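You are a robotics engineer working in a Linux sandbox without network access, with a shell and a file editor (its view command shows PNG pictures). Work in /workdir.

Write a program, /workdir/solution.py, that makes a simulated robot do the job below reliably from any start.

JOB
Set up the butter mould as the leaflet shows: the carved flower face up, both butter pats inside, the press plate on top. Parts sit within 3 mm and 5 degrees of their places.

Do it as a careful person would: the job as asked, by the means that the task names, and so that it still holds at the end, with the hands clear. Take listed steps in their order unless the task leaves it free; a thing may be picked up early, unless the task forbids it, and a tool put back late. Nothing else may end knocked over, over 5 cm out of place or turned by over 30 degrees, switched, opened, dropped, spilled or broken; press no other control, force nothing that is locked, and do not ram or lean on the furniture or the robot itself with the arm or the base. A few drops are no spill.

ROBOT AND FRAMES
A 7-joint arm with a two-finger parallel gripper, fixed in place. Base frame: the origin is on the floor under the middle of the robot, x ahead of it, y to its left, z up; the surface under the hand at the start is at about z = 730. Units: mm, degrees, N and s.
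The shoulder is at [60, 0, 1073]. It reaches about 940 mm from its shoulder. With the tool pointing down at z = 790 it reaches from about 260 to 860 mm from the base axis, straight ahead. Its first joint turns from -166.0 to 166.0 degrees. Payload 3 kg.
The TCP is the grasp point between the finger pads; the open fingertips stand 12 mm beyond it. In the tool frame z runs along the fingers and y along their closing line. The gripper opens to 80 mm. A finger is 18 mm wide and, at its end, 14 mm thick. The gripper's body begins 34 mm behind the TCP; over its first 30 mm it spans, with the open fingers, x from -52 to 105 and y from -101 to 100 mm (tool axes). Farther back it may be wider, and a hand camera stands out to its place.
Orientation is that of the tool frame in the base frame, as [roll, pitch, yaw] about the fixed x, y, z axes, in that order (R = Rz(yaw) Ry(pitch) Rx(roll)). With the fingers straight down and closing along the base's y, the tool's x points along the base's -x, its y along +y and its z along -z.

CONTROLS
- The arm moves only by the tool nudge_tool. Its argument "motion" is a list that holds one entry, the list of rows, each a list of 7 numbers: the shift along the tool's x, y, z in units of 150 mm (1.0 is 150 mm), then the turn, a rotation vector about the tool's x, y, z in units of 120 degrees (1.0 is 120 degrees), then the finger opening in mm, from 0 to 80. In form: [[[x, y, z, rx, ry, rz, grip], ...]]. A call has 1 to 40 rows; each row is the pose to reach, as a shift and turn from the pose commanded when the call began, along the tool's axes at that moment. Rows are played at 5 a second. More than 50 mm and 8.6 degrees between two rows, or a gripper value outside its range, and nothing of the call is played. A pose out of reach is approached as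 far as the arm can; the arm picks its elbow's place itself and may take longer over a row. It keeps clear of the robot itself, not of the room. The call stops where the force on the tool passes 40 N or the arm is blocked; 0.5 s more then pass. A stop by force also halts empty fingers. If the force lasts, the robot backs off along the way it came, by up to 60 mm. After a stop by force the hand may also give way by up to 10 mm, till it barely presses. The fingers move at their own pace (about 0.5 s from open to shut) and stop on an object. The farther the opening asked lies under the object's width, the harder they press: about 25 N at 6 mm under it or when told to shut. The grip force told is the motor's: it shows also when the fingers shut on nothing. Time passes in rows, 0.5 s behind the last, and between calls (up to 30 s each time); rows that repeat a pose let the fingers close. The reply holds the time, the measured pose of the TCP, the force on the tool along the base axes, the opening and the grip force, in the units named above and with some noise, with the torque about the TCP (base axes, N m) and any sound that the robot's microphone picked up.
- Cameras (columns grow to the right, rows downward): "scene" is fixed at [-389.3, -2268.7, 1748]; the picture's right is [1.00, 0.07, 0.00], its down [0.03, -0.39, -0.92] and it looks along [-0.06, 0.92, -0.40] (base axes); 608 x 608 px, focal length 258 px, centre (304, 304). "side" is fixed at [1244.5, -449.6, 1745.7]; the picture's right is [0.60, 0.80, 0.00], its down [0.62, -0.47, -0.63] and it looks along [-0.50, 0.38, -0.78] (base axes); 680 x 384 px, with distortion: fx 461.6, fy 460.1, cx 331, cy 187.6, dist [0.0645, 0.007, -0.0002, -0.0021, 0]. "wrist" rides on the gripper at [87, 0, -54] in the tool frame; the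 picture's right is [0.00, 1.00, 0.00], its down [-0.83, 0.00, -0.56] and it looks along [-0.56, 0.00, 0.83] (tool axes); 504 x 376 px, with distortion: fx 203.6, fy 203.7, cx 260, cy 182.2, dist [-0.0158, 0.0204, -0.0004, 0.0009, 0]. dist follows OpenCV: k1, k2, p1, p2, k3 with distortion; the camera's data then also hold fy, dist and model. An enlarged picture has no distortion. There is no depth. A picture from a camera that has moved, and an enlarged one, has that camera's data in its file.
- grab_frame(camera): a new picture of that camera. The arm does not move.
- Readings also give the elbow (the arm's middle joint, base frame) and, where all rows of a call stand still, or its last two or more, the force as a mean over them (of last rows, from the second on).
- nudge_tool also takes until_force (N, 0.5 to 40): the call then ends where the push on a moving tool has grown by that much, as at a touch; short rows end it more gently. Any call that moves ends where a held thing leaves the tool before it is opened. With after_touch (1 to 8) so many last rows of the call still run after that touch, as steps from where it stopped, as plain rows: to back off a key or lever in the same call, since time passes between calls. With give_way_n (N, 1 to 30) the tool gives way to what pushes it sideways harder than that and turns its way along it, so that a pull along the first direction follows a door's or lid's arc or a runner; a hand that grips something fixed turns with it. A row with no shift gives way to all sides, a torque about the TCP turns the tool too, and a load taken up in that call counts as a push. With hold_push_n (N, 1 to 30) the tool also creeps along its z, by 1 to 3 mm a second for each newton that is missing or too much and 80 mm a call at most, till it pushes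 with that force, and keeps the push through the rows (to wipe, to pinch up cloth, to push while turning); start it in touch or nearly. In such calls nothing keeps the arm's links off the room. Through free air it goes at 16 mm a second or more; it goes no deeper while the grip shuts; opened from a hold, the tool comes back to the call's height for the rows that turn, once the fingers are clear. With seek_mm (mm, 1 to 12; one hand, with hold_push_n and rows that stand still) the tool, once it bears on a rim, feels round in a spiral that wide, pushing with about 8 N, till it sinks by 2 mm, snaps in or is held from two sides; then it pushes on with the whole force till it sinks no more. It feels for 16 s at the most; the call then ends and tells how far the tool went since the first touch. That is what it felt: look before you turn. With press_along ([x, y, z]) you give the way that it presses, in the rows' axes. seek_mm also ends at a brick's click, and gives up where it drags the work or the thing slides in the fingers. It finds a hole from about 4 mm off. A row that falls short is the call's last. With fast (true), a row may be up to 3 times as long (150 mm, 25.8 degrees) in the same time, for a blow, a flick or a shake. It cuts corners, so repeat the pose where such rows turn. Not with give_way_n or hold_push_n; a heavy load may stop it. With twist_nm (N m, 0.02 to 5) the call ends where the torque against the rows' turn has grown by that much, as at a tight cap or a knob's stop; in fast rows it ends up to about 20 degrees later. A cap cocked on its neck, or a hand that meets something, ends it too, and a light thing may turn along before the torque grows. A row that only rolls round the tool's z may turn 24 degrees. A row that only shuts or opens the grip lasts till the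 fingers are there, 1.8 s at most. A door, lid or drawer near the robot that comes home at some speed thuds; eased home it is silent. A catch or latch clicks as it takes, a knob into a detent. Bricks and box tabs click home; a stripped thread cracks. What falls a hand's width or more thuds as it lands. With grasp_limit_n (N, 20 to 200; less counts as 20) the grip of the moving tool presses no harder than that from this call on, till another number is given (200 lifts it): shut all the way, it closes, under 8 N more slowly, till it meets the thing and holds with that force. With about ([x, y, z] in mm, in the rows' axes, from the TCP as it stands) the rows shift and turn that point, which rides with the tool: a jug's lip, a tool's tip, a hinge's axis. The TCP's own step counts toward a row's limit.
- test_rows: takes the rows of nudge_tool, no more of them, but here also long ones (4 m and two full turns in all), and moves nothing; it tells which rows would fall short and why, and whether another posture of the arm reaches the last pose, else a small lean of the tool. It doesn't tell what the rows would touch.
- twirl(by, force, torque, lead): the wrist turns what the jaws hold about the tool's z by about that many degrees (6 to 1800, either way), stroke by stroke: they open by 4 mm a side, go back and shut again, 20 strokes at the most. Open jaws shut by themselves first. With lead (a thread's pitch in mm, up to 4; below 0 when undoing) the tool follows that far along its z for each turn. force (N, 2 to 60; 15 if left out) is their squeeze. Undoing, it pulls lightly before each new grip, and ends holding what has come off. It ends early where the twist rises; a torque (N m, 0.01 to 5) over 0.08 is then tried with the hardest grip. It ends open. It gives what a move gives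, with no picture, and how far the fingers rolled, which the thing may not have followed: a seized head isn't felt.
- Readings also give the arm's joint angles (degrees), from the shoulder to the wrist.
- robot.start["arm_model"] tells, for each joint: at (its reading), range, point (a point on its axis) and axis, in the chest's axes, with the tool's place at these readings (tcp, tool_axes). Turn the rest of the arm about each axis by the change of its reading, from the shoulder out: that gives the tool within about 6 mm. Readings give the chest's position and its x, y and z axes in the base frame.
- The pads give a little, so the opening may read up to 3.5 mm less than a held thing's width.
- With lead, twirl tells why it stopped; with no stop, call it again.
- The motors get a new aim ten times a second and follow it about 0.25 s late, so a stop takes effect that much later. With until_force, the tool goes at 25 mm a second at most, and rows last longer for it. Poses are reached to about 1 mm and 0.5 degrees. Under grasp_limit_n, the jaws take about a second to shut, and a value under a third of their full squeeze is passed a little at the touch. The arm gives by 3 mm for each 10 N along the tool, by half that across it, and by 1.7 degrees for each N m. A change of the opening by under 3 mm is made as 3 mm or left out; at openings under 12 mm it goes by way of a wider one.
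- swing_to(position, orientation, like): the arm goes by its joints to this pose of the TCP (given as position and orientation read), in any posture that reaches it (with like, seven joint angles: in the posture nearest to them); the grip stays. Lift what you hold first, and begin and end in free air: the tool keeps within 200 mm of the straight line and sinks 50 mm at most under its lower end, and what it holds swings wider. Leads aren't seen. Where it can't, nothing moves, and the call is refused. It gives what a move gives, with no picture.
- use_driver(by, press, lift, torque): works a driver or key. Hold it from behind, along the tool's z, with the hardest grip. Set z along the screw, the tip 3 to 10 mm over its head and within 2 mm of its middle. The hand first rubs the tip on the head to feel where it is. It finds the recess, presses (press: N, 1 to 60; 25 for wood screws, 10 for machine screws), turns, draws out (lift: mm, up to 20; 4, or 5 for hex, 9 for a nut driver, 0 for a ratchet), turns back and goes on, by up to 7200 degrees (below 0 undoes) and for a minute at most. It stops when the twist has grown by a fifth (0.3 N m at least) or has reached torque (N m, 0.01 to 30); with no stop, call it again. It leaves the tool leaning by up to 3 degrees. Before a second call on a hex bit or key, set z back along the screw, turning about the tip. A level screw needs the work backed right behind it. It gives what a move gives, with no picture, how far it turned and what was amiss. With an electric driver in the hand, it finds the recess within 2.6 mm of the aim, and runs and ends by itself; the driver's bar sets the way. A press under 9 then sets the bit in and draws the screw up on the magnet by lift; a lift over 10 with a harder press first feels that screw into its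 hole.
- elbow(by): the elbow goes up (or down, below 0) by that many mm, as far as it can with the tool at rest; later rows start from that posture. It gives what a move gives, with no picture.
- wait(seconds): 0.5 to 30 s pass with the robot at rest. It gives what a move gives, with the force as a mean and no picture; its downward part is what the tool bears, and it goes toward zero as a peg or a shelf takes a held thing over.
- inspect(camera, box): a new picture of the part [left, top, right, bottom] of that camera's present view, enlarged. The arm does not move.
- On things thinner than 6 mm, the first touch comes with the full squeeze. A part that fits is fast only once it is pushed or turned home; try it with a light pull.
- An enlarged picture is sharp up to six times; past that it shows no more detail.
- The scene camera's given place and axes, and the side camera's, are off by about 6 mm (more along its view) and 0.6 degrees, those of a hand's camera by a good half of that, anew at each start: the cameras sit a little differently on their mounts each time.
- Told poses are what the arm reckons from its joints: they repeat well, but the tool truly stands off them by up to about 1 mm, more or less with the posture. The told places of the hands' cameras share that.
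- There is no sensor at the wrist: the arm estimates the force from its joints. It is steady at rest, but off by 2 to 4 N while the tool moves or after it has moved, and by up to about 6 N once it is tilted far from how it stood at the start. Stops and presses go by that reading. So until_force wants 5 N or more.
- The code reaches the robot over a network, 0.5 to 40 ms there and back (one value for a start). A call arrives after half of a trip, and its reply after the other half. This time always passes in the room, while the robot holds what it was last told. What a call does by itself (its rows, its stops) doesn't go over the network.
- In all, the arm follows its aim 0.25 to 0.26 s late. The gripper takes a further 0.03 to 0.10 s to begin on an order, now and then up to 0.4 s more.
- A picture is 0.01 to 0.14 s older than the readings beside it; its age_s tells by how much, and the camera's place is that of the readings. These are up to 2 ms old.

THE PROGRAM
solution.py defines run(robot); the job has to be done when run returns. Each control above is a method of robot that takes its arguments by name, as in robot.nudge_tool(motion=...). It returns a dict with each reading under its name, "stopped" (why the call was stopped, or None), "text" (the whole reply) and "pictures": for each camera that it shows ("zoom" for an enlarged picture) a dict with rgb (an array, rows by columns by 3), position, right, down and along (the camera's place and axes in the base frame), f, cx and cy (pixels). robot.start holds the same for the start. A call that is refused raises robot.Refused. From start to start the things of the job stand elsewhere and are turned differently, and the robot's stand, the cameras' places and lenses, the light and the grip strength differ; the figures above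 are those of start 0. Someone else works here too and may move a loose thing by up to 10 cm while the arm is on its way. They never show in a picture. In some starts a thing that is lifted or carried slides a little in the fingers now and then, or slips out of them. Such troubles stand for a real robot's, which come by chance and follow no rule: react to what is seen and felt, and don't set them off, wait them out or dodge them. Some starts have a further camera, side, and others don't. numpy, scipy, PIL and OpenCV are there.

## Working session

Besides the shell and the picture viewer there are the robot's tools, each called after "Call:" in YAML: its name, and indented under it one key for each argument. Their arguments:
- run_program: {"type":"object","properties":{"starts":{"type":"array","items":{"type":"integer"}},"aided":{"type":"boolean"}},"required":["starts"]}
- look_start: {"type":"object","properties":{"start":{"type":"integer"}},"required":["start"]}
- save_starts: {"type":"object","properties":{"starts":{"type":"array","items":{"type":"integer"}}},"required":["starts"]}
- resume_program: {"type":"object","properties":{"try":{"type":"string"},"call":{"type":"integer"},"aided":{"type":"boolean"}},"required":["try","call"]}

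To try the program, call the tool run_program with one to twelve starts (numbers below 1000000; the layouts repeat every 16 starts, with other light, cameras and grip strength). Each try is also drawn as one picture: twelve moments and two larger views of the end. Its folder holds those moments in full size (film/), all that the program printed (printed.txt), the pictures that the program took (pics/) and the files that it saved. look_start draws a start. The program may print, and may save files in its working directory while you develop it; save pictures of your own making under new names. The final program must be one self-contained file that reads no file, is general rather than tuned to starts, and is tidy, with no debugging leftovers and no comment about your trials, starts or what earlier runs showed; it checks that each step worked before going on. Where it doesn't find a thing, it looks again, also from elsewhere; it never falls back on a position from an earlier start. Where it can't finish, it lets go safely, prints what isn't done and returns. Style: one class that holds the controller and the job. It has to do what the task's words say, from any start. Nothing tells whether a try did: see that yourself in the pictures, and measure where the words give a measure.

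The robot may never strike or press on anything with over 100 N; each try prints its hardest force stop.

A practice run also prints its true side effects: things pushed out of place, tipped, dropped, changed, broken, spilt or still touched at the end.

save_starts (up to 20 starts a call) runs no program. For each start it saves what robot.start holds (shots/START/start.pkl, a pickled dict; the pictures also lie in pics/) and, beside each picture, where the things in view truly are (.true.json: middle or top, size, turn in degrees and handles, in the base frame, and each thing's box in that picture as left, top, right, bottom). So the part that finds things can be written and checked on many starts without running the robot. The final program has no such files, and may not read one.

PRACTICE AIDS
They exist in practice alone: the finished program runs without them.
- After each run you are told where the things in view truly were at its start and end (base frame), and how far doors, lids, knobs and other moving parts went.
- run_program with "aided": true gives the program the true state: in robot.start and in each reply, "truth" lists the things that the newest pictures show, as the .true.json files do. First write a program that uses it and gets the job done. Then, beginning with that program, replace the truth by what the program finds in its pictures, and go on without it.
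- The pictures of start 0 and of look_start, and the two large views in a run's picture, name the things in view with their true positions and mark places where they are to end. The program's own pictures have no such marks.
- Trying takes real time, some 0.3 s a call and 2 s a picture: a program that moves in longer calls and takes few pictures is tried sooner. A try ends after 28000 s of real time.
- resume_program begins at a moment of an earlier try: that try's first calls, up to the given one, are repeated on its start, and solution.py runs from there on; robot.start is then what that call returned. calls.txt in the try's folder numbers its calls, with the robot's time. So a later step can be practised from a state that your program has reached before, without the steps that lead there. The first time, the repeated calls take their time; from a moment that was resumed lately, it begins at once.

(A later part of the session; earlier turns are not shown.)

```bash
cd /workdir && sed -n 1,360p src/job.py
```

```text
# ---------------------------------------------------------------- the job

# The leaflet's steps, each with its seats in the mould's frame.
STEPS = {
    "flower": [shift(z=30)],
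    "side": [shift(0, 34, 20) @ turn("z", 180), shift(0, -34, 20)],
    "end": [shift(59.5 * s, 0, 30) for s in BOTH],
    "clamp": [shift(84 * s, 0, 60) for s in BOTH],
    "pat": [shift(26.5 * s, 0, 44) for s in BOTH],
    "press": [shift(z=86)],
}
NAMES = {"flower": "flower plate", "side": "side board", "end": "end board", "clamp": "clamp",
         "pat": "butter pat", "press": "press plate"}
HIDDEN_BY = {"flower": "side", "pat": "press"}

# How far a part may seem to be from its seat, in mm and degrees. Slots hold all but the last two in place.
TOLERANCE = {**dict.fromkeys(STEPS, (3.6, 4.5)), "pat": (2.3, 4.0), "press": (2.8, 4.0)}

# How each part finds its way in: the sway along and across the mould, then stations of (offset
# across, height over the seat, tilt). A tilted part enters with one end, which then guides the other.
ENTRIES = {
    "flower": ((1.2, 1.2), [(0, 9, 0), (0, 3, 0)]),
    "side": ((1.5, 1.2), [(-2.5, 16, 0), (0, 12.5, 0), (0, 6, 0)]),
    "end": ((1.5, 0), [(-1.5, 73, -6), (-1.5, 66, -6), (1.2, 65, -6), (1.2, 60, -2), (0, 57, 0)]),
    "clamp": ((1.5, 0), [(1, 42, -5), (1, 24, -5), (-1, 23, -5), (-1, 18, 0), (0, 15, 0), (0, 8, 0)]),
    "pat": ((0, 0), [(0, 57, 0), (0, 48, 0)]),
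    "press": ((1.5, 1.2), [(0, 14, 0), (0, 6, 0)]),
}
PAT_FALL = 26.0
RACK_SLOTS = {"side": [shift(-255, y, 2) for y in (27, 83)], "end": [shift(x, -75, 2) for x in (-262, -318)]}

# The ways in which a fallen part may lie, and the stance on end by which it can be brought upright.
FALLEN = [turn("x", 0), turn("x", 90), turn("x", -90), turn("x", 180), turn("y", 90), turn("x", 113)]
HALF_WAY = {"flower": "y", "side": "y", "clamp": "x"}
FIRM_SQUEEZE, SOFT_SQUEEZE = 8.0, 3.0
FIRM_PUSH, SOFT_PUSH = 8.0, 5.0
TOUCH, PATIENCE = 7.0, 14


def way_in(kind, attempt):
    """A part's poses in its seat's frame from above the rim to just inside; they vary with the attempt."""
    sway, stations = (np.array(values, float) for values in ENTRIES[kind])
    if attempt % 2 and stations[:, 2].any():
        stations *= (-1, 1, -1)
    star = np.array([(0, 0), (1, 1), (0, 0), (-1, -1), (0, 0), (1, -1), (0, 0), (-1, 1)]) * sway * min(1 + attempt / 4, 1.8)
    heights = np.arange(stations[0, 1], stations[-1, 1], -0.25 if sway.any() else -5)
    offsets, tilts = (np.interp(-heights, -stations[:, 1], stations[:, column]) for column in (0, 2))
    way = [shift(*star[row % 8]) @ shift(0, y, z) @ turn("x", tilt) for row, (y, z, tilt) in enumerate(zip(offsets, heights, tilts))]
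    return [*way, shift(z=stations[-1, 1])]


class ButterMould:
    """Holds what is known of the work place, moves the arm and does the job.

    A step that goes wrong raises RuntimeError; the job then takes stock and goes on from what it sees.
    """

    def __init__(self, robot):
        self.robot, start = robot, robot.start
        self.read(start)
        self.aim, self.opening = self.tool, 80.0
        picture = start["pictures"]["wrist"]
        self.optics = Record(f=picture["f"], centre=np.array([picture["cx"], picture["cy"]]),
                             size=np.array(picture["rgb"].shape[1::-1]))
        self.mount, self.mount_error = inverse(self.tool) @ camera_pose(picture), np.eye(4)
        self.lens = tuple(self.mount[:3, 3])
        self.shoulder = start["chest position"] + start["arm_model"]["point"][0] @ np.array(start["chest axes"])
        self.sole_tint = np.zeros(3, np.float32)
        self.board = self.leaflet = self.sole = self.held = self.grip = self.width = None
        self.parts = []

    # ------------------------------------------------------------ moving

    def read(self, reply):
        self.tool = pose(reply["position"], Rotation.from_euler("xyz", reply["orientation"], degrees=True).as_matrix())
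        self.gap, self.swivel = reply["finger_gap"], reply["joint angles"][2]

    def play(self, path, **limits):
        """Plays a short path in one call. Returns whether a touch ended it."""
        rows = [[*(to_step(inverse(self.aim) @ at) / ([150] * 3 + [120] * 3)).tolist(), float(self.opening)]
                for at in path]
        reply = self.robot.nudge_tool(motion=[rows + rows[-1:]], **limits)
        self.read(reply)
        distance, angle = apart(path[-1], self.tool)
        trust = 1 if reply["stopped"] or distance > 2.5 or angle > 1.5 else 0.3
        self.aim = path[-1] @ from_step(trust * to_step(inverse(path[-1]) @ self.tool))
        if self.held and ("left the tool" in str(reply["stopped"]) or self.gap < self.opening + 1):
            part, self.held = self.held, None
            self.lose(part, "slipped out of the fingers")
        if reply["stopped"] and "until_force" not in limits:
            raise RuntimeError(f"the arm was stopped: {reply['stopped']}")
        if not reply["stopped"] and "hold_push_n" not in limits and (distance > 6 or angle > 3):
            raise RuntimeError("the arm fell short of a pose")
        return bool(reply["stopped"])

    def move(self, *targets, stride=35.0, **limits):
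        """Goes straight from pose to pose. Returns whether a touch ended the way."""
        path = []
        for start, end in zip([self.aim, *targets], targets):
            path += route(start, end, self.shoulder, stride)
        return any(self.play(path[at:at + 20], **limits) for at in range(0, len(path), 20))

    def feel(self, *targets, force=TOUCH):
        """Moves slowly until a touch. Returns whether there was one."""
        return self.move(*targets, stride=6, until_force=force)

    def rise(self, height, stride=6):
        self.move(shift(z=height) @ self.aim, stride=stride)

    def set_opening(self, opening):
        self.opening = opening
        self.play([self.aim] * 4)

    def cross(self, target):
        """Goes over everything in the way to a pose, or to a safe height above it."""
        points = hand_points(round(max(self.gap, self.opening)), self.lens)
        if self.held:
            points = np.vstack([points, carry(self.grip, self.held.shape.skin)])
        way = np.array([self.aim, *route(self.aim, target, self.shoulder, 12)])
        ground = widened(self.ground(self.held), 20)
        np.maximum(ground.heights, 54, out=ground.heights)
        safe = (way[:, 2, 3] - headroom(ground, way, points)).max() + (18 if self.held else 30)
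        start, end = (shift(z=max(safe - at[2, 3], 0)) @ at for at in (self.aim, target))
        self.move(start, end, stride=25 if self.held else 40)
        if abs(self.swivel) > 20:
            self.read(self.robot.elbow(by=150))

    def travel(self, target):
        """Goes over everything in the way, and slowly down to a pose."""
        self.cross(target)
        if self.aim[2, 3] > target[2, 3] + 1.5 and self.feel(target):
            raise RuntimeError("something was in the way")

    # ------------------------------------------------------------ what is known

    def bodies(self, *left_out):
        """Everything known to stand on the table."""
        known = [self.board, self.leaflet, self.sole, *self.parts]
        return [body for body in known if body and not any(body is other for other in left_out)]

    def ground(self, *left_out):
        return height_map(self.board.pose, self.bodies(*left_out))

    def seated(self, *kinds):
        return [part for part in self.parts if part.seat is not None and part.kind in kinds]

    def loose(self, *kinds):
        return [part for part in self.parts if part.seat is None and part.kind in kinds]

    def open_seats(self, kind):
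        return [seat for seat in range(len(STEPS[kind])) if all(part.seat != seat for part in self.seated(kind))]

    def lacking(self):
        return [kind for kind, seats in STEPS.items() if sum(part.kind == kind for part in self.parts) < len(seats)]

    def forget(self, part):
        self.parts = [other for other in self.parts if other is not part]

    def lose(self, part, how):
        self.forget(part)
        raise RuntimeError(f"the {NAMES[part.kind]} {how}")

    def seat_pose(self, part, seat):
        """A seat's pose, turned the way that is nearest to how a part lies."""
        places = [self.sole.pose @ STEPS[part.kind][seat] @ turned for turned in alike(part.kind)]
        return min(places, key=lambda place: apart(place, part.pose)[1])

    def misfit(self, part, seat):
        """How far a part is from a seat, in mm and degrees."""
        middle = pose(part.shape.middle)
        return apart(self.seat_pose(part, seat) @ middle, part.pose @ middle)

    def note_seat(self, part):
        """Counts a part as seated if it lies within the tolerance of a seat that is open to it."""
        part.seat = None
        for seat in self.open_seats(part.kind):
            if (self.misfit(part, seat) <= TOLERANCE[part.kind]).all():
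                part.seat, part.pose = seat, self.seat_pose(part, seat)

    # ------------------------------------------------------------ seeing

    def view_of(self, picture):
        """A wrist picture made ready for fitting."""
        rgb, told = picture["rgb"].astype(np.float32), camera_pose(picture)
        red, green, blue = np.log(cv2.GaussianBlur(rgb, (0, 0), 1.2) + 4).transpose(2, 0, 1)
        hand = hand_boxes(self.gap, self.lens)[:-1] + [[-1.0], [1.0]]
        return Record(told=told, camera=told @ self.mount_error, f=picture["f"],
                      centre=np.array([picture["cx"], picture["cy"]]) - 0.5, image=cv2.GaussianBlur(rgb, (0, 0), 0.9),
                      tints=np.dstack([red - green, blue - green, green]) - self.sole_tint,
                      hand=Record(pose=self.tool, shape=Record(boxes=hand, bounds=bounds_of(hand))))

    def look(self, *bodies, points=()):
        """A view from where the hand is, enlarged to hold just the given bodies and points."""
        points, size = [*points, *(corner for body in bodies for corner in corners_of(body))], self.optics.size
        middle, half = size / 2, size / 2
        if points:
            self.optics.camera = self.tool @ self.mount @ self.mount_error
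            pixels = np.clip(project(self.optics, points), 0, size)
            half = size / 2 * np.clip(((np.ptp(pixels, axis=0) + 40) / size).max(), 0.25, 1)
            middle = np.clip((pixels.min(0) + pixels.max(0)) / 2, half, size - half)
        frame = np.rint(np.r_[middle - half, middle + half]).astype(int).tolist()
        return self.view_of(self.robot.inspect(camera="wrist", box=frame)["pictures"]["zoom"])

    def face(self, point, roll, distance, slant, pitch=0):
        """Brings the camera to look at a point, from a side given by the last joint's angle."""
        yaw = turn("z", heading(point - self.shoulder) - roll)
        sight = carry(yaw @ turn("y", -slant), -UP)
        tool = pose(point - distance * sight) @ yaw @ pose(rotation=DOWN) @ turn("y", pitch) @ inverse(pose(self.lens))
        ground, points = widened(self.ground(), 25), hand_points(80, self.lens)
        np.maximum(ground.heights, 80, out=ground.heights)
        for _ in range(60):
            stretch = posture(tool, self.shoulder).stretch
            if not 260 < stretch < FULL_STRETCH - 25:
                tool = pose(np.sign(400 - stretch) * 10 * unit((tool[:3, 3] - self.shoulder) * [1, 1, 0])) @ tool
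            elif headroom(ground, tool, points) < 30:
                tool = shift(z=10) @ tool
        self.opening = 80.0
        self.cross(tool)
        self.move(tool)

    def find_mould(self):
        """Finds the work board and the sole, and with the sole the camera's true place on the hand."""
        for bearing in (None, 0, 45, -45, 0):
            if bearing is None:
                view = self.view_of(self.robot.start["pictures"]["wrist"])
            else:
                height = TABLE_HEIGHT + 380
                self.move(shift(z=height - self.aim[2, 3]) @ self.aim, turn("z", bearing) @ pose((400, 0, height), DOWN))
                view = self.look()
            board, match = find_work_board(view)
            if match < 0.08:
                continue
            self.board = Record(shape=WORK_BOARD, pose=board)
            self.leaflet = Record(shape=LEAFLET_ZONE, pose=board @ LEAFLET_PLACE)
            self.face(board[:3, 3], 0, 400, 25)
            views = [self.look()]
            board = find_work_board(views[0])[0]
            sole = fit(views, SOLE, board @ shift(y=-10), (15, 15, 3, 0.5, 0.5, 3), [])
            if sole.support < 0.6:
                sole = find_shifted(views, SOLE, board, [])
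            if sole.support < 0.6:
                continue
            for roll, slant, pitch in ((0, 45, -20), (80, 50, -25), (70, 10, 15), (-90, 50, -25), (-90, 0, 25), (-175, 15, 0)):
                self.face(carry(sole.pose, 30 * UP), roll, 260, slant, pitch)
                views.append(self.look(sole))
            result = calibrate(views[1:], sole.pose)
            if result:
                self.mount_error, sole.pose = result
                for view in views:
                    view.camera = view.told @ self.mount_error
                board = shift(z=sole.pose[2, 3] - board[2, 3]) @ board
                self.sole, self.board = sole, fit(views, WORK_BOARD, board, (8, 8, 0.05, 0.01, 0.01, 2), [sole])
                self.sole_tint = np.median(np.vstack(upward_tints(views, sole, [])), axis=0)
                return views
        raise RuntimeError("the mould's sole was not found")

    def find_leaflet(self, views):
        """Narrows the room kept for the leaflet to where it stands, if the views show that."""
        guesses = [self.board.pose @ shift(x) for x in range(-80, 121, 40)]
        fits = [fit(views, LEAFLET, guess @ LEAFLET_PLACE, (15, 8, 0.5, 0.3, 0.3, 2), self.bodies(self.leaflet),
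                    guess @ pose(LEAFLET_PLACE[:3, 3])) for guess in guesses]
        found = max(fits, key=lambda found: found.support)
        if found.support > 0.75 and found.points > 100:
            self.leaflet = found

    def see_mould(self, views, far=False):
        """Follows the sole, and all that sits on it, to where the views show it. Returns whether they do."""
        mould, back = [self.sole, *self.seated(*STEPS)], inverse(self.sole.pose)
        shape = joined([body.shape for body in mould], [back @ body.pose for body in mould])
        others = self.bodies(*mould)
        flat = self.board.pose @ from_step(to_step(inverse(self.board.pose) @ self.sole.pose) * [1, 1, 0, 0, 0, 1])
        for spread in ((1, 1, 0.5, 0.1, 0.1, 0.4), (6, 6, 0.5, 0.1, 0.1, 3)):
            found = fit(views, shape, flat, spread, others, flat)
            if found.support > 0.7:
                break
        if far and found.support < 0.65:
            found = find_shifted(views, shape, flat, others)
        if found.support < 0.6:
            return False
        for body in mould:
            body.pose = found.pose @ back @ body.pose
        return True

    def level(self, part, views):
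        """Lays a part's pose flat on what it stands on, if the views agree with that."""
        lean = np.cross(part.pose[:3, :3] @ upward_axis(part.pose), UP)
        frame = pose(middle_of(part))
        flat = frame @ from_step(np.r_[0, 0, 0, np.degrees(lean)]) @ inverse(frame) @ part.pose
        foot = corners_of(Record(shape=part.shape, pose=flat))[:, 2].min() - self.board.pose[2, 3]
        lack = min((height - foot for height in ((2,) if part.racked else (-BOARD_THICKNESS, 0, 30, 44))), key=abs)
        if np.linalg.norm(lean) < 0.08 and abs(lack) < 4:
            found = fit(views, part.shape, shift(z=lack) @ flat, (2, 2, 0.3, 0.2, 0.2, 2), self.bodies(part), frame)
            if found.support > part.support - 0.1:
                part.pose = found.pose

    def confirm(self, part, views, spread):
        """Fits a known part anew. Returns whether it is still there, or None if the views don't show it."""
        others = self.bodies(part)
        found = fit(views, part.shape, part.pose, spread, others, pose(middle_of(part)))
        if found.points < 20:
            return None
        if found.support < 0.6 or looks_like(part.kind, views, found, others) < 0.25:
            return False
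        part.pose, part.support = found.pose, found.support
        return True

    def discover(self, kind, views, fallen):
        """Looks in the views for one more part of a kind, also a fallen one. Returns whether it found one."""
        bodies, board, shape = self.bodies(), self.board.pose, SHAPES[kind]
        slots = [board @ slot for slot in RACK_SLOTS.get(kind, [])]
        slots = [slot for slot in slots if all(apart(slot, part.pose)[0] > 20 for part in self.parts)]
        finds = [identify(kind, views, slots, (5, 5, 1, 1.5, 1.5, 2), bodies) if slots else None]
        if fallen and not finds[0]:
            seats = [self.sole.pose @ STEPS[kind][seat] for seat in self.open_seats(kind)]
            finds.append(identify(kind, views, seats, (6, 6, 6, 6, 6, 6), bodies))
        ground = widened(self.ground(), 8)
        for place in [] if finds[0] else sightings(kind, views, board, bodies):
            if any(found and found.score > 1.05 for found in finds):
                break
            close = sorted(views, key=lambda view: -unit(view.camera[:3, 3] - place)[2])[:4]
            support = round(float(max(-headroom(ground, pose(place), np.zeros((1, 3))), 0)))
            guesses = [resting(shape, turn("z", yaw) @ lying, place + (height - 2) * UP) for yaw, lying, height
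                       in product(range(0, 360 if fallen else 180, 15), FALLEN if fallen else FALLEN[:1], {0, support})]
            finds.append(identify(kind, close, guesses, (9, 9, 5, 6, 6, 6) if fallen else (9, 9, 4, 4, 4, 6), bodies))
        found = max(filter(None, finds), key=lambda found: found.score, default=None)
        if found:
            found.kind, found.racked, found.seat = kind, found is finds[0], None
            if found.racked:
                found.pose = max((found.pose @ turned for turned in own_turns(kind, NEARLY_SAME[kind])),
                                 key=lambda place: round(abs(place[2, 2])))
            self.parts.append(found)
            self.level(found, views)
            self.note_seat(found)
        return found is not None

    def survey(self, near=None):
        """Looks round the work board until every part is accounted for, first near a point, else all over it."""
        views, board = [], self.board.pose
        zones = [carry(board, lattice((-270, 0, 270), [y], [25])) for y in (-35, -240)]
        if near is not None:
            zones = [sorted(row, key=lambda at: np.linalg.norm(at - near)) for row in zones]
        for count, middle in enumerate([*zones[0], *zones[1]], 1):
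            for roll in (70, -15, -110):
                self.face(middle, roll, 350, 20)
                views.append(self.look(points=middle + lattice((-200, 200), (-200, 200), [0]) @ board[:3, :3].T))
            for part in self.loose(*STEPS):
                if np.linalg.norm(middle_of(part) - middle) < 260 and self.confirm(part, views[-3:], (3, 3, 2, 2, 2, 3)) is False:
                    self.forget(part)
            if near is None and count < 3:
                continue
            for fallen in (True,) if near is not None else (False, True):
                for kind in ("side", "end", "pat", "clamp", "flower", "press"):
                    while kind in self.lacking() and self.discover(kind, views, fallen):
                        pass
            if not self.lacking():
                break
        return views

    def check_mould(self):
```

```bash
cd /workdir && sed -n 361,700p src/job.py; cat src/dev.py
```

```text
        """Looks at the mould from three sides; a part seen out of its place no longer counts as seated."""
        for distance in (270, 380):
            views = []
            for roll in (60, -20, -120):
                self.face(carry(self.sole.pose, 60 * UP), roll, distance, 22)
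                views.append(self.look(self.sole, *self.seated(*STEPS)) if distance < 300 else self.look())
            if self.see_mould(views, far=distance > 300):
                break
        else:
            raise RuntimeError("the mould was not found")
        for part in self.seated(*STEPS):
            if not self.seated(HIDDEN_BY.get(part.kind)):
                self.check_part(part, views)

    def check_part(self, part, views):
        """Measures a part that was put in its seat, and notes whether it sits there."""
        place, others = part.pose, self.bodies(part)
        there = self.confirm(part, views, (2, 2, 1.5, 2, 2, 2))
        if there is False or there and part.support < 0.75:
            found = identify(part.kind, views, [place], (6, 6, 6, 7, 7, 6), others)
            if found and (not there or found.support > part.support + 0.05):
                part.pose, part.support = found.pose, found.support
            elif not there:
                self.forget(part)
        self.note_seat(part)

    def see_grip(self, view):
        """Measures how the held part lies in the hand."""
        part, others = self.held, self.bodies(self.held)
        shape, free = part.shape, 1.5 if part.kind == "press" else 0.4
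        if part.kind == "pat":
            give = np.abs(self.grip[1, :3]) * (self.width - self.gap - 0.3) / 2
            shape = make_shape(shape.bounds + [give, -give], bevel=shape.bevel)
        fits = [fit([view], shape, self.tool @ self.grip, (slide, 0.6, slide, free, pitch, free), others, self.tool)
                for slide, pitch in ((1.2, 1.2), (6, 10))]
        found = fits[1] if fits[1].support > fits[0].support + 0.05 else fits[0]
        if found.support < 0.5:
            raise RuntimeError(f"the {NAMES[part.kind]} could not be made out in the hand")
        part.pose, self.grip = found.pose, inverse(self.tool) @ found.pose

    def true_seat(self, kind, seat, view):
        """A seat's pose, fitted to the side boards where a view shows them."""
        nominal = self.sole.pose @ STEPS[kind][seat]
        if kind in ("flower", "side"):
            return nominal
        along = [STEPS[kind][seat][0, 3]] if kind in ("end", "clamp") else [-59.5, 59.5]
        meant, seen = [], []
        for board in self.seated("side"):
            found = fit([view], board.shape, board.pose, (0.7, 0.7, 0.3, 0.5, 0.1, 0.3), self.bodies(board))
            if found.points > 60 and found.support < 0.45:
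                raise RuntimeError("a side board is out of place")
            points = [(x * STEPS["side"][board.seat][0, 0], 0, 76) for x in along]
            meant += list(carry(board.pose, points))
            seen += list(carry(found.pose, points))
        meant, seen = (np.array(points)[:, :2] @ [1, 1j] for points in (meant, seen))
        angle = np.angle(np.vdot(meant - meant.mean(), seen - seen.mean()), deg=True)
        return (shift(seen.mean().real, seen.mean().imag) @ turn("z", angle)
                @ shift(-meant.mean().real, -meant.mean().imag) @ nominal)

    def see_work(self, seat):
        """Measures the held part and its seat in one picture. Returns the seat's pose, or None if the mould has gone."""
        self.held.pose = self.tool @ self.grip
        view = self.look(self.held, self.sole)
        self.see_grip(view)
        return self.true_seat(self.held.kind, seat, view) if self.see_mould([view]) else None

    def seek_mould(self):
        """Looks for the mould from higher up, with a part in the hand."""
        views = []
        self.rise(80, stride=15)
        for back in (0, 90):
            self.cross(pose(-back * unit((self.aim[:3, 3] - self.shoulder) * [1, 1, 0])) @ self.aim)
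            self.held.pose = self.tool @ self.grip
            views.append(self.look())
        if not self.see_mould(views, far=True):
            raise RuntimeError("the mould is no longer where it was")

    # ------------------------------------------------------------ taking and putting down

    def plan(self, part, targets):
        return plan_transfer(part, targets, self.ground(), self.ground(part), self.shoulder, self.lens)

    def look_closely(self, part, tool):
        """Measures a part from above a pose of the tool."""
        self.opening = 80.0
        self.travel(shift(z=corners_of(part)[:, 2].max() + 55 - tool[2, 3]) @ tool)
        views = [self.look(part)]
        if not self.confirm(part, views, (4, 4, 2, 3, 3, 3)):
            self.lose(part, "is no longer where it was")
        if part.kind in ("pat", "end") and not part.racked:
            found = best_fit(part.kind, views, [part.pose], (1.5, 1.5, 1, 1, 1, 1), self.bodies(part))
            part.pose = found.pose if found else part.pose
        self.level(part, views)

    def pick(self, part, plan, targets):
        """Looks at a part from close by, takes it and lifts it clear. Returns the plan as carried out."""
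        name = NAMES[part.kind]
        for _ in range(3):
            self.look_closely(part, plan.tool)
            earlier, plan = plan, self.plan(part, targets)
            if not plan:
                raise RuntimeError(f"there is no way to take the {name}")
            if (apart(earlier.tool, plan.tool) < (25, 20)).all():
                break
        away = unit(UP - (UP @ plan.tool[:3, 1]) * plan.tool[:3, 1])
        above = pose((corners_of(part)[:, 2].max() + 30 - plan.tool[2, 3]) * away) @ plan.tool
        if apart(earlier.tool, plan.tool)[1] > 20:
            self.cross(above)
        self.set_opening(plan.opening)
        if self.feel(above, plan.tool):
            raise RuntimeError(f"the hand met something on its way to the {name}")
        self.set_opening(plan.width - (SOFT_SQUEEZE if part.kind == "pat" else FIRM_SQUEEZE))
        if not -4 < self.gap - plan.width < 3:
            self.set_opening(plan.opening)
            raise RuntimeError(f"the fingers missed the {name}")
        self.held, self.grip, self.width, part.racked = part, inverse(plan.grip), plan.width, False
        self.move(pose(18 * away) @ self.aim, stride=4)
        return plan

    def let_go(self, opening):
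        """Opens the fingers and draws them up and away from the part."""
        part, self.held = self.held, None
        part.pose = self.tool @ self.grip
        self.set_opening(opening)
        self.rise(corners_of(part)[:, 2].max() + 20 - self.aim[2, 3])
        self.opening = 80.0
        self.rise(45, stride=15)

    def spare_places(self, part, stances):
        """Poses in which a part could stand on free spots."""
        radius = round(np.linalg.norm(np.sort(np.ptp(part.shape.bounds, axis=0))[1:]) / 2) + 8
        ground, level = self.ground(part), pose(rotation=self.board.pose[:3, :3])
        return [resting(part.shape, level @ turn("z", yaw) @ pose(rotation=(stance @ turned)[:3, :3]), spot)
                for spot, stance, turned, yaw in product(free_spots(ground, min(radius, 70), middle_of(part), self.shoulder),
                                                         stances, alike(part.kind), range(0, 360, 45))]

    def set_down(self, target, release):
        """Stands the held part on a free spot and checks that it stays there."""
        part = self.held
        self.travel(shift(z=25) @ target @ inverse(self.grip))
        part.pose = self.tool @ self.grip
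        self.see_grip(self.look(part))
        self.feel(*(shift(z=height) @ target @ inverse(self.grip) for height in (15, -5)))
        self.let_go(release)
        if not self.confirm(part, [self.look(part)], (4, 4, 3, 3, 3, 4)):
            self.lose(part, "did not stay where it was put")

    def carry_aside(self, part, stances):
        """Takes a part to a free spot in one of some stances. Returns whether there was a way."""
        targets = self.spare_places(part, stances)
        plan = self.plan(part, targets)
        if plan:
            plan = self.pick(part, plan, targets)
            self.set_down(plan.target, plan.release)
        return plan is not None

    def slide(self, part, target=None):
        """Slides a low part with the fingertips, to a target or into the open. Returns whether there was a way."""
        for looked in (False, True):
            plan = plan_slide(part, self.ground(part), self.shoulder, self.lens, target)
            if not plan:
                return False
            if not looked:
                self.look_closely(part, plan.way[0])
        self.set_opening(plan.opening)
        if self.feel(*(shift(z=height) @ plan.way[0] for height in (25, 2.5))):
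            raise RuntimeError(f"the hand met something on its way to the {NAMES[part.kind]}")
        for stretch in ([plan.way[0]] * 6, *np.array_split(plan.way, len(plan.way) // 20 + 1)):
            self.play(shift(z=self.aim[2, 3] - plan.way[0][2, 3]) @ stretch, press_along=(-self.aim[2, :3]).tolist(),
                      hold_push_n=SOFT_PUSH if part.kind == "pat" else FIRM_PUSH)
            if abs(self.tool[2, 3] - plan.way[0][2, 3]) > 6:
                break
        self.rise(20)
        self.opening = 80.0
        self.rise(50, stride=15)
        guesses = plan.moves @ part.pose
        found = identify(part.kind, [self.look()], guesses, (8, 8, 1, 1, 1, 6), self.bodies(part))
        if not found:
            self.lose(part, "was not seen after sliding it")
        part.pose = found.pose
        return True

    def make_way(self, part):
        """Brings a part that can't go straight to its seat one step nearer to that."""
        standing = [np.eye(4)]
        on_end = [turn(HALF_WAY[part.kind], angle) for angle in (90, -90)] if part.kind in HALF_WAY else []
        if self.carry_aside(part, standing) or not upright(part) and self.carry_aside(part, on_end) or self.slide(part):
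            return
        others = sorted((other for other in self.loose(*STEPS) if other is not part and not other.racked),
                        key=lambda other: np.linalg.norm(middle_of(other) - middle_of(part)))
        for other in others:
            if np.linalg.norm(middle_of(other) - middle_of(part)) < 170 and (self.carry_aside(other, standing) or self.slide(other)):
                return
        raise RuntimeError(f"there is no way to take the {NAMES[part.kind]}")

    def free_hand(self):
        """Puts down what is held, or opens the fingers a little, and lifts the hand."""
        part = self.held
        if not part:
            self.set_opening(min(self.gap + 8, 80))
            self.rise(max(TABLE_HEIGHT + 170 - self.aim[2, 3], 5), stride=10)
            return
        part.pose = self.tool @ self.grip
        stance = pose(rotation=Rotation.align_vectors([UP], [upward_axis(part.pose)])[0].as_matrix())
        plan = best_placing(part.shape, inverse(self.grip)[None], 0, self.width, self.spare_places(part, [stance]),
                            with_margins(self.ground(part)), self.shoulder, self.lens)
        if np.isfinite(plan.cost):
            self.set_down(plan.target, plan.release)
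        else:
            self.feel(shift(z=TABLE_HEIGHT - self.aim[2, 3]) @ self.aim)
            self.let_go(min(self.width + 8, 80))

    # ------------------------------------------------------------ building

    def seat_targets(self, kind, seat):
        lift = shift(z=PAT_FALL if kind == "pat" else 0)
        return [lift @ self.sole.pose @ STEPS[kind][seat] @ turned for turned in alike(kind)]

    def choose(self, kind):
        """The next part of a kind, its seat and the plan to take it there, such that the other is served well too."""
        loose, seats = self.loose(kind), self.open_seats(kind)
        if not loose:
            raise RuntimeError(f"a {NAMES[kind]} was not found")
        plans = {(index, seat): self.plan(part, self.seat_targets(kind, seat)) if upright(part) else None
                 for (index, part), seat in product(enumerate(loose), seats)}
        costs = {pair: plan.cost if plan else 100 for pair, plan in plans.items()}
        pairs = min((list(enumerate(order)) for order in permutations(seats, len(loose))),
                    key=lambda pairs: sum(costs[pair] for pair in pairs))
        index, seat = min(pairs, key=costs.get)
        return loose[index], seat, plans[index, seat]

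    def insert(self, plan, seat):
        """Works the held part into its seat and lowers it; backs out and tries anew where it catches."""
        part, kind = self.held, self.held.kind
        turned = min(alike(kind), key=lambda turned: apart(self.sole.pose @ STEPS[kind][seat] @ turned, plan.target)[1])
        place = None
        for attempt in range(6):
            way = [at @ turned for at in way_in(kind, attempt)]
            above = shift(z=max(32 - ENTRIES[kind][1][0][1], 12)) @ way[0]
            if place is None:
                self.cross(self.sole.pose @ STEPS[kind][seat] @ above @ inverse(self.grip))
                place = self.see_work(seat)
            if place is None:
                self.seek_mould()
                continue
            for at in (above, way[0]):
                if place is not None and not self.feel(place @ at @ inverse(self.grip)):
                    place = self.see_work(seat)
            if place is not None and not self.feel(*(place @ at @ inverse(self.grip) for at in way), force=2 * TOUCH):
                place = self.see_work(seat)
                if place is not None and (apart(place @ way[-1], part.pose) < 2.8).all() and self.lower(place @ turned, plan.release):
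                    return
            self.rise(max((self.sole.pose @ STEPS[kind][seat] @ above)[2, 3] - (self.aim @ self.grip)[2, 3], 3), stride=4)
        raise RuntimeError(f"the {NAMES[kind]} would not go in")

    def lower(self, place, release):
        """Lowers the held part to a place, a pat as far as the fingers can follow. Returns whether it got there."""
        if self.held.kind == "pat":
            tool = place @ inverse(self.grip)
            ground = widened(self.ground(self.held), 1)
            goal = shift(z=1.5 - headroom(ground, tool, hand_points(release, self.lens))) @ tool
            self.feel(goal)
        else:
            goal = shift(z=place[2, 3] - (self.aim @ self.grip)[2, 3]) @ self.aim
            self.feel(shift(z=-3) @ goal)
        return self.tool[2, 3] - goal[2, 3] < 2.5

    def check_placed(self, part, seat):
        """Looks from two sides whether a part sits in its seat."""
        part.pose = self.seat_pose(part, seat)
        views = [self.look(self.sole, part)]
        self.face(middle_of(part), posture(self.aim, self.shoulder).roll * 0.5 - 40, 230, 20)
        views.append(self.look(self.sole, part))
        self.see_mould(views)
        self.check_part(part, views)
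        if part.seat is None:
            raise RuntimeError(f"the {NAMES[part.kind]} does not sit in its place")

    def advance(self, kind):
        """Puts one more part of a kind in its place, or makes way for that."""
        for part, seat in product(self.loose(kind), self.open_seats(kind)):
            place = self.seat_pose(part, seat)
            sunk = kind == "pat" and abs(middle_of(part)[2] - carry(place, part.shape.middle)[2]) < 2.5
            if sunk and upright(part) and self.misfit(part, seat)[0] < 29 and self.slide(part, place):
                return self.check_placed(part, seat)
        part, seat, plan = self.choose(kind)
        if not plan:
            return self.make_way(part)
        plan = self.pick(part, plan, self.seat_targets(kind, seat))
        self.insert(plan, seat)
        self.let_go(plan.release)
        return self.check_placed(part, seat)

    def undone(self):
        return [kind for kind in STEPS if self.open_seats(kind)]

    def build(self, near):
        """Takes stock, does the steps that are left and looks the result over."""
        if not self.sole:
            self.find_leaflet(self.find_mould() + self.survey())
        else:
            self.check_mould()
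            self.survey(near)
        for _ in range(30):
            if not self.undone():
                return self.check_mould()
            self.advance(self.undone()[0])
        raise RuntimeError("the work makes no headway")

    def work(self):
        """Does the job, going on after setbacks, and leaves the hand empty and clear."""
        near = self.tool[:3, 3]
        for _ in range(PATIENCE):
            try:
                if self.held or self.aim[2, 3] < TABLE_HEIGHT + 165:
                    self.free_hand()
                self.build(near)
                if not self.undone():
                    break
            except (RuntimeError, self.robot.Refused) as setback:
                print(f"Setback: {setback}.")
                near = self.tool[:3, 3]
        self.withdraw()
        if self.undone():
            print("Not done:", ", ".join(NAMES[kind] for kind in self.undone()))
        else:
            print("The butter mould is set up.")

    def withdraw(self):
        for _ in range(3):
            try:
                self.free_hand()
                if not self.held:
                    return
            except (RuntimeError, self.robot.Refused) as setback:
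                print(f"Setback: {setback}.")


def run(robot):
    ButterMould(robot).work()


# ================================================================ development logging
import pickle, time, traceback
np.set_printoptions(precision=2, suppress=True, linewidth=220)
_log = open("log.txt", "w")
_rec = dict(views=[], fits=[])
def LOG(*a):
    print(*a, file=_log, flush=True)
_names = {id(v): k for k, v in SHAPES.items()}
_names.update({id(SOLE): "sole", id(LEAFLET): "leaflet", id(LEAFLET_ZONE): "zone", id(WORK_BOARD): "board"})
_fit = fit
_job = None
def rel(T):
    return to_step(inverse(_job.sole.pose) @ T) if _job.sole else to_step(T)
def fit(views, shape, expected, spread, bodies, frame=None):
    r = _fit(views, shape, expected, spread, bodies, frame)
    ids = [v.id for v in views]
    name = _names.get(id(shape), "mould")
    _rec["fits"].append(dict(views=ids, name=name, pose=r.pose.copy(), expected=expected.copy(), support=r.support, spread=spread,
                             shape=dict(vars(shape)) if name == "mould" and len(_rec["fits"]) < 3000 else None,
                             frame=frame, bodies=[(_names.get(id(b.shape)), b.pose.copy()) for b in bodies]))
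    LOG(f"      fit#{len(_rec['fits'])-1}", name, "v", ids if len(ids) < 5 else f"{ids[0]}..{ids[-1]}", *([] if name == "mould" else [rel(r.pose)]), "d", to_step(inverse(expected) @ r.pose), f"s={r.support:.2f} e={r.error:.2f} n={r.points}")
    return r
def _wrap(name, show):
    f = getattr(ButterMould, name)
    def g(self, *a, **k):
        if name not in ("plan", "misfit", "see_work"):
            LOG(f"> {name}", *[x if isinstance(x, (str, int, float)) else getattr(x, "kind", "") for x in a], f"t={self.time:.0f} call={_calls[0]} cpu={time.process_time() - _t0:.0f}")
        try:
            r = f(self, *a, **k)
        except Exception as e:
            LOG(f"! {name}: {e!r}")
            raise
        t = show and show(self, a, r)
        if t: LOG(f"< {name}", t)
        return r
    setattr(ButterMould, name, g)
def _plan(p):
    return "none" if not p else f"cost={p.cost:.2f} grip={to_step(p.grip @ pose(rotation=DOWN))} w={p.width} open={p.opening} rel={p.release} target={rel(p.target)}"
for _n, _s in dict(find_mould=lambda s, a, r: f"{to_step(s.sole.pose)} E={to_step(s.mount_error)} tint={s.sole_tint} board={rel(s.board.pose)}",
                   survey=lambda s, a, r: "".join(f"\n   {p.kind} {rel(p.pose)} seat={p.seat} racked={p.racked}" for p in s.parts),
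                   discover=lambda s, a, r: f"{r}" + (f" {rel(s.parts[-1].pose)} s={s.parts[-1].support:.2f} c={s.parts[-1].colour:.2f}" if r else ""),
                   plan=lambda s, a, r: _plan(r), pick=lambda s, a, r: f"gap={s.gap} at {to_step(a[0].pose)}", insert=lambda s, a, r: f"held at {rel(s.tool @ s.grip)}",
                   see_work=lambda s, a, r: f"seat {None if r is None else rel(r)} grip {to_step(inverse(s.grip) @ pose(rotation=DOWN))}",
                   lower=lambda s, a, r: f"{r} {rel(s.tool @ s.grip)}", misfit=lambda s, a, r: f"{a[0].kind} {r}" if r[0] < 15 else "",
                   let_go=None, advance=None, build=None, make_way=None, carry_aside=lambda s, a, r: f"{r}", slide=lambda s, a, r: f"{r} {rel(a[0].pose)}",
                   set_down=None, free_hand=None, check_mould=None, seek_mould=None, check_placed=None).items():
    _wrap(_n, _s)
_read = ButterMould.read
def read(self, reply):
    _read(self, reply); self.time = reply["time"]; self.reply = reply
ButterMould.read = read
_play = ButterMould.play
def play(self, path, **limits):
    try:
        return _play(self, path, **limits)
    finally:
        r = self.reply; p = posture(self.tool, self.shoulder)
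        LOG("    play", len(path), *[k[0] for k in limits], rel(self.tool)[:3], "err", to_step(inverse(path[-1]) @ self.tool)[:3], f"gap={self.gap} g={r['grasp_force']} F={r['contact_force']} str={p.stretch:.0f} J={[round(j) for j in r['joint angles']]}", (r["stopped"] or "")[:60],
            *[l[:100] for l in r["text"].split("\n") if any(w in l for w in ("sound", "heard", "thud", "reach", "microphone"))])
ButterMould.play = play
_view_of = ButterMould.view_of
def view_of(self, picture):
    v = _view_of(self, picture); v.id = len(_rec["views"])
    d = dict(picture); d["rgb"] = cv2.imencode(".png", d["rgb"])[1]
    _rec["views"].append(dict(d, tool=self.tool, gap=self.gap, joints=self.reply["joint angles"]))
    return v
ButterMould.view_of = view_of
_calls = [0]
def _counted(robot):
    def count(f):
        def g(**k):
            _calls[0] += 1
            return f(**k)
        return g
    return Record(start=robot.start, Refused=robot.Refused, **{n: count(getattr(robot, n)) for n in ("nudge_tool", "inspect", "elbow", "wait")})
_build = ButterMould.build
def build(self, near):
    _rec.setdefault("states", {})[_calls[0]] = pickle.dumps({k: v for k, v in vars(self).items() if k not in ("robot", "reply")})
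    return _build(self, near)
ButterMould.build = build
_t0 = time.process_time()
def run(robot):
    global _job, PATIENCE
    PATIENCE = 5
    _job = ButterMould(_counted(robot))
    try:
        _job.work()
    except Exception as e:
        LOG(traceback.format_exc()); print("CRASHED", repr(e))
    _rec.update(E=_job.mount_error, tint=_job.sole_tint, sole=_job.sole and _job.sole.pose, mount=_job.mount, board=_job.board and _job.board.pose)
    pickle.dump(_rec, open("rec.pkl", "wb"))
    print("views", len(_rec["views"]), f"cpu {time.process_time() - _t0:.0f}")
```

```bash
cd /workdir && cat tmp/t9.py tmp/st.py tmp/brief.sh; cat tmp/lib.py; cat tmp/rec.py; ls; ls tries 2>/dev/null | tail -30
```

```text
from lib import *
exec(open('src/job.py').read())
sh=np.array([60,0,1073.]); lens=(87.,0.,-54.)
def mkjob(s):
    p,a=truesole(s); M=pose(p)@turn('z',a); B=M@shift(y=10)
    parts=[Record(kind=k,shape=SHAPES[k],pose=T,racked=k in('side','end'),seat=None) for k,T,_ in trueparts(s) if k!='sole']
    J=ButterMould.__new__(ButterMould); J.board=Record(shape=WORK_BOARD,pose=B); J.sole=Record(shape=SOLE,pose=M); J.parts=parts; J.shoulder=sh; J.lens=lens
    J.leaflet=Record(shape=LEAFLET,pose=B@LEAFLET_PLACE); J.held=None
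    return J
if __name__=='__main__':
  for s in map(int,sys.argv[1:]):
    J=mkjob(s); M=J.sole.pose
    print('start',s,len(J.parts))
    for k in STEPS:
        while J.open_seats(k):
            t=time.time()
            try: part,seat,p=J.choose(k)
            except RuntimeError as e: print('   ',e); break
            if not p:
                t1=time.time(); tg=J.spare_places(part,[np.eye(4)]); q=J.plan(part,tg); t2=time.time()
                sl=plan_slide(part,J.ground(part),sh,lens)
                print('   ',k,seat,'NO PLAN at',to_step(inverse(M)@part.pose),'aside',q and q.cost,'slide',sl and to_step(inverse(M)@(sl.moves[-1]@part.pose)),'%.1f %.1f %.1fs'%(t1-t,t2-t1,time.time()-t2))
                if q: part.pose=q.target; part.racked=False; continue
                if sl: part.pose=(sl.moves[-1]@part.pose); continue
                break
            lean=apart(part.pose@p.grip,p.tool)[1]
            if p.cost>4.2 or lean>0.1 or s==0: print('   ',k,seat,'cost %.1f'%p.cost,'grip',p.grip[:3,3],'pitch %.0f'%np.degrees(np.arccos(-p.grip[2,2])),'lean %.0f'%lean,p.opening,p.release,[(int(q.roll),int(q.stretch)) for q in (posture(p.tool,sh),posture(p.target@p.grip,sh))],'%.1fs'%(time.time()-t))
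            part.pose=M@STEPS[k][seat]; part.seat=seat; part.racked=False
exec(open('/workdir/tmp/rec.py').read().split("if __name__")[0])
exec(compile(open('/workdir/src/job.py').read(),'/workdir/src/job.py','exec'))
def state(run,call=None):
    b=Rec(run); S=b.d['states']; call=max(S) if call is None else call
    J=ButterMould.__new__(ButterMould); vars(J).update(pickle.loads(S[call]))
    for p in J.parts: p.shape=SHAPES[p.kind]
    return b,J
#!/bin/bash
grep -v "^    play\|^      fit" /workdir/runs/$1/log.txt | cut -c1-${2:-170} | grep -v "^> discover\|^< plan\|^> let_go\|^> lower\|^> insert\|^> pick\|^< insert\|^! advance\|^! build"
import sys,time,pickle; sys.path[:0]=['/workdir/tmp']
for _f in ('geo','fit','plan'):
    try: exec(compile(open(f'/workdir/src/{_f}.py').read(),f'/workdir/src/{_f}.py','exec'))
    except FileNotFoundError: pass
from data import views as loadviews
from show import mont
from truth import things, sole as truesole
np.set_printoptions(precision=2,suppress=True,linewidth=200)
def mk(c,E=np.eye(4),ref=0):
    told=camera_pose(c); rgb=c['rgb'].astype(np.float32)
    b=hand_boxes(c['gap'],np.zeros(3))[:-1]+[[-1.5],[1.5]]
    l=np.log(cv2.GaussianBlur(rgb,(0,0),1.2)+4)
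    return Record(told=told,camera=told@E,f=c['f'],centre=np.array([c['cx'],c['cy']])-.5,rgb=c['rgb'],name=c.get('name'),
       hand=Record(pose=c['tool'],shape=Record(boxes=b,bounds=np.array([b[:,0].min(0),b[:,1].max(0)]))),
       image=cv2.GaussianBlur(rgb,(0,0),0.9),tints=np.dstack([l[...,0]-l[...,1],l[...,2]-l[...,1],l[...,1]])-ref)
def draw(v,items,bodies=(),im=None,col=(0,255,0)):
    im=v.rgb.copy() if im is None else im
    for b in items:
        l=outline(v,b.shape,b.pose,b.pose,[o for o in bodies if o is not b])
        for a in l.pixels: cv2.circle(im,tuple(int(x*8) for x in a),6,col,-1,cv2.LINE_AA,3)
    return im
KIND={'carved flower plate':'flower','grooved side board':'side','dark end board':'end','red clamp':'clamp','butter pat':'pat','knobbed press plate':'press','butter mould sole':'sole'}
def trueparts(s):
    out=[]
    for t in things(s):
        if t['name'] in KIND:
            k=KIND[t['name']]; out.append((k,shift(*t['centre'])@turn('z',t['yaw'])@shift(z=-t['size'][2]/2),t['tilt']))
    return out
exec(open('/workdir/tmp/lib.py').read())
ALL=dict(SHAPES,sole=SOLE,leaflet=LEAFLET,zone=LEAFLET_ZONE,board=WORK_BOARD)
class Rec:
        s.d=pickle.load(open(f'/workdir/runs/{path}/rec.pkl','rb')); s.fits=s.d['fits']; s.cache={}
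    def view(s,i):
        if i not in s.cache:
            c=dict(s.d['views'][i]); c['rgb']=cv2.imdecode(c['rgb'],1); s.cache[i]=mk(c,s.d['E'],s.d['tint']); s.cache[i].id=i
        return s.cache[i]
    def shape(s,k): f=s.fits[k]; return Record(**f['shape']) if f.get('shape') else ALL[f['name']]
    def bodies(s,k): return [Record(shape=ALL[n],pose=p,name=n) for n,p in s.fits[k]['bodies']]
    def showfit(s,k,which='pose',others=False):
        f=s.fits[k]; out=[]
        for i in f['views'][-3:]:
            v=s.view(i); im=draw(v,[Record(shape=s.shape(k),pose=f[which])],s.bodies(k))
            if others: im=draw(v,[b for b in s.bodies(k) if b.name not in('zone','board','leaflet')],s.bodies(k)+[Record(shape=s.shape(k),pose=f[which])],im,(255,0,255))
            out.append(im)
        return out
if __name__=='__main__':
    r=Rec(sys.argv[1]); ims=[]
    for a in sys.argv[3:]:
        if a[0]=='v': ims.append(r.view(int(a[1:])).rgb)
        elif a[0]=='e': ims+=r.showfit(int(a[1:]),'expected')
        elif a[0]=='o': ims+=r.showfit(int(a[1:]),'pose',True)
        else: ims+=r.showfit(int(a))
    mont([i[::-1,::-1] for i in ims],int(sys.argv[2]),'/workdir/tmp/a.png')
build.sh
old
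pics
runs
shots
solution.py
src
start0
tmp
```

```bash
cd /workdir && export OMP_NUM_THREADS=1 && (time python3 tmp/t9.py 0 1 2 3 4 5 6 7 > tmp/t9a.txt 2>&1 &  python3 tmp/t9.py 8 9 10 11 12 13 14 15 > tmp/t9b.txt 2>&1; wait); cat tmp/t9a.txt tmp/t9b.txt
```

```text
start 0 10
    flower 0 cost 3.4 grip [ 7.   0.  15.5] pitch 8 lean 0 78.0 66 [(0, 697), (-96, 608)] 0.6s
    side 1 cost 0.9 grip [ 0.  0. 67.] pitch 0 lean 0 36.0 24 [(-67, 698), (-86, 570)] 2.8s
    side 0 cost 7.5 grip [84.  0. 59.] pitch 30 lean 0 36.0 24 [(83, 710), (-58, 677)] 0.8s
    end 0 cost 0.2 grip [ 0.  0. 54.] pitch 0 lean 0 34.0 22 [(29, 636), (-1, 603)] 2.0s
    end 1 cost 0.2 grip [ 0.  0. 54.] pitch 0 lean 0 34.0 22 [(25, 610), (8, 610)] 0.5s
    clamp 1 cost 1.7 grip [ 0.   0.  50.5] pitch 0 lean 0 40.0 28 [(12, 616), (10, 613)] 2.5s
    clamp 0 cost 1.8 grip [ 0.   0.  50.5] pitch 0 lean 0 40.0 28 [(47, 484), (-3, 603)] 0.6s
    pat 0 cost 2.1 grip [ 0.   0.  40.5] pitch 0 lean 0 73.0 61 [(-5, 569), (1, 602)] 2.8s
    pat 1 cost 2.8 grip [ 0.  14.  40.5] pitch 0 lean 0 73.0 61 [(38, 633), (5, 619)] 0.7s
    press 0 cost 1.3 grip [ 0.  0. 41.] pitch 15 lean 0 56.0 44 [(29, 695), (-74, 578)] 0.5s
start 1 10
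    side 0 cost 5.9 grip [42.  0. 64.] pitch 30 lean 0 36.0 24 [(91, 710), (-54, 664)] 0.7s
start 2 10
start 3 10
    flower 0 cost 4.4 grip [-42.   0.  14.] pitch 0 lean 0 78.0 66 [(83, 674), (-86, 576)] 0.7s
start 4 10
    flower 0 NO PLAN at [202. 100.   0.   0.   0. 177.] aside None slide [182.  80.   0.   0.   0. 177.] 0.4 0.6 0.8s
    side 0 cost 4.3 grip [14.  0. 64.] pitch 30 lean 0 26.0 24 [(92, 701), (-58, 686)] 2.9s
    side 1 cost 13.8 grip [91.  0. 64.] pitch 30 lean 5 48.0 24 [(86, 710), (59, 582)] 0.7s
start 5 10
    flower 0 NO PLAN at [ 212.  118.    0.   -0.   -0. -177.] aside None slide [212. 118.   0.   0.   0. 153.] 0.8 2.5 0.8s
start 6 10
start 7 10
start 8 10
    flower 0 cost 4.4 grip [-42.   0.  14.] pitch 0 lean 0 78.0 66 [(-93, 669), (-75, 597)] 0.9s
    side 0 cost 5.8 grip [42.  0. 64.] pitch 30 lean 0 36.0 24 [(91, 710), (-54, 664)] 0.7s
start 9 10
start 10 10
    flower 0 NO PLAN at [108. 137.   0.   0.   0. 178.] aside None slide [148.  97.   0.   0.   0. 178.] 0.9 2.9 0.8s
start 11 10
    flower 0 NO PLAN at [149.11 137.48   0.     0.     0.   -10.  ] aside None slide [163.25  95.05   0.     0.     0.   -10.  ] 0.5 0.6 0.7s
start 12 10
start 13 10
start 14 10
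    flower 0 NO PLAN at [  36.68  126.16    0.     -0.     -0.   -177.  ] aside None slide [ 234.67   97.88    0.     -0.     -0.   -177.  ] 0.4 0.6 0.7s
    side 1 cost 8.2 grip [91.  0. 59.] pitch 30 lean 0 36.0 24 [(-88, 710), (-121, 551)] 0.8s
start 15 10
    flower 0 NO PLAN at [ 178.  132.    0.   -0.   -0. -163.] aside None slide [ 238.   92.    0.   -0.   -0. -163.] 0.8 2.5 0.7s
real	1m49.342s
user	1m45.747s
sys	0m1.052s
```

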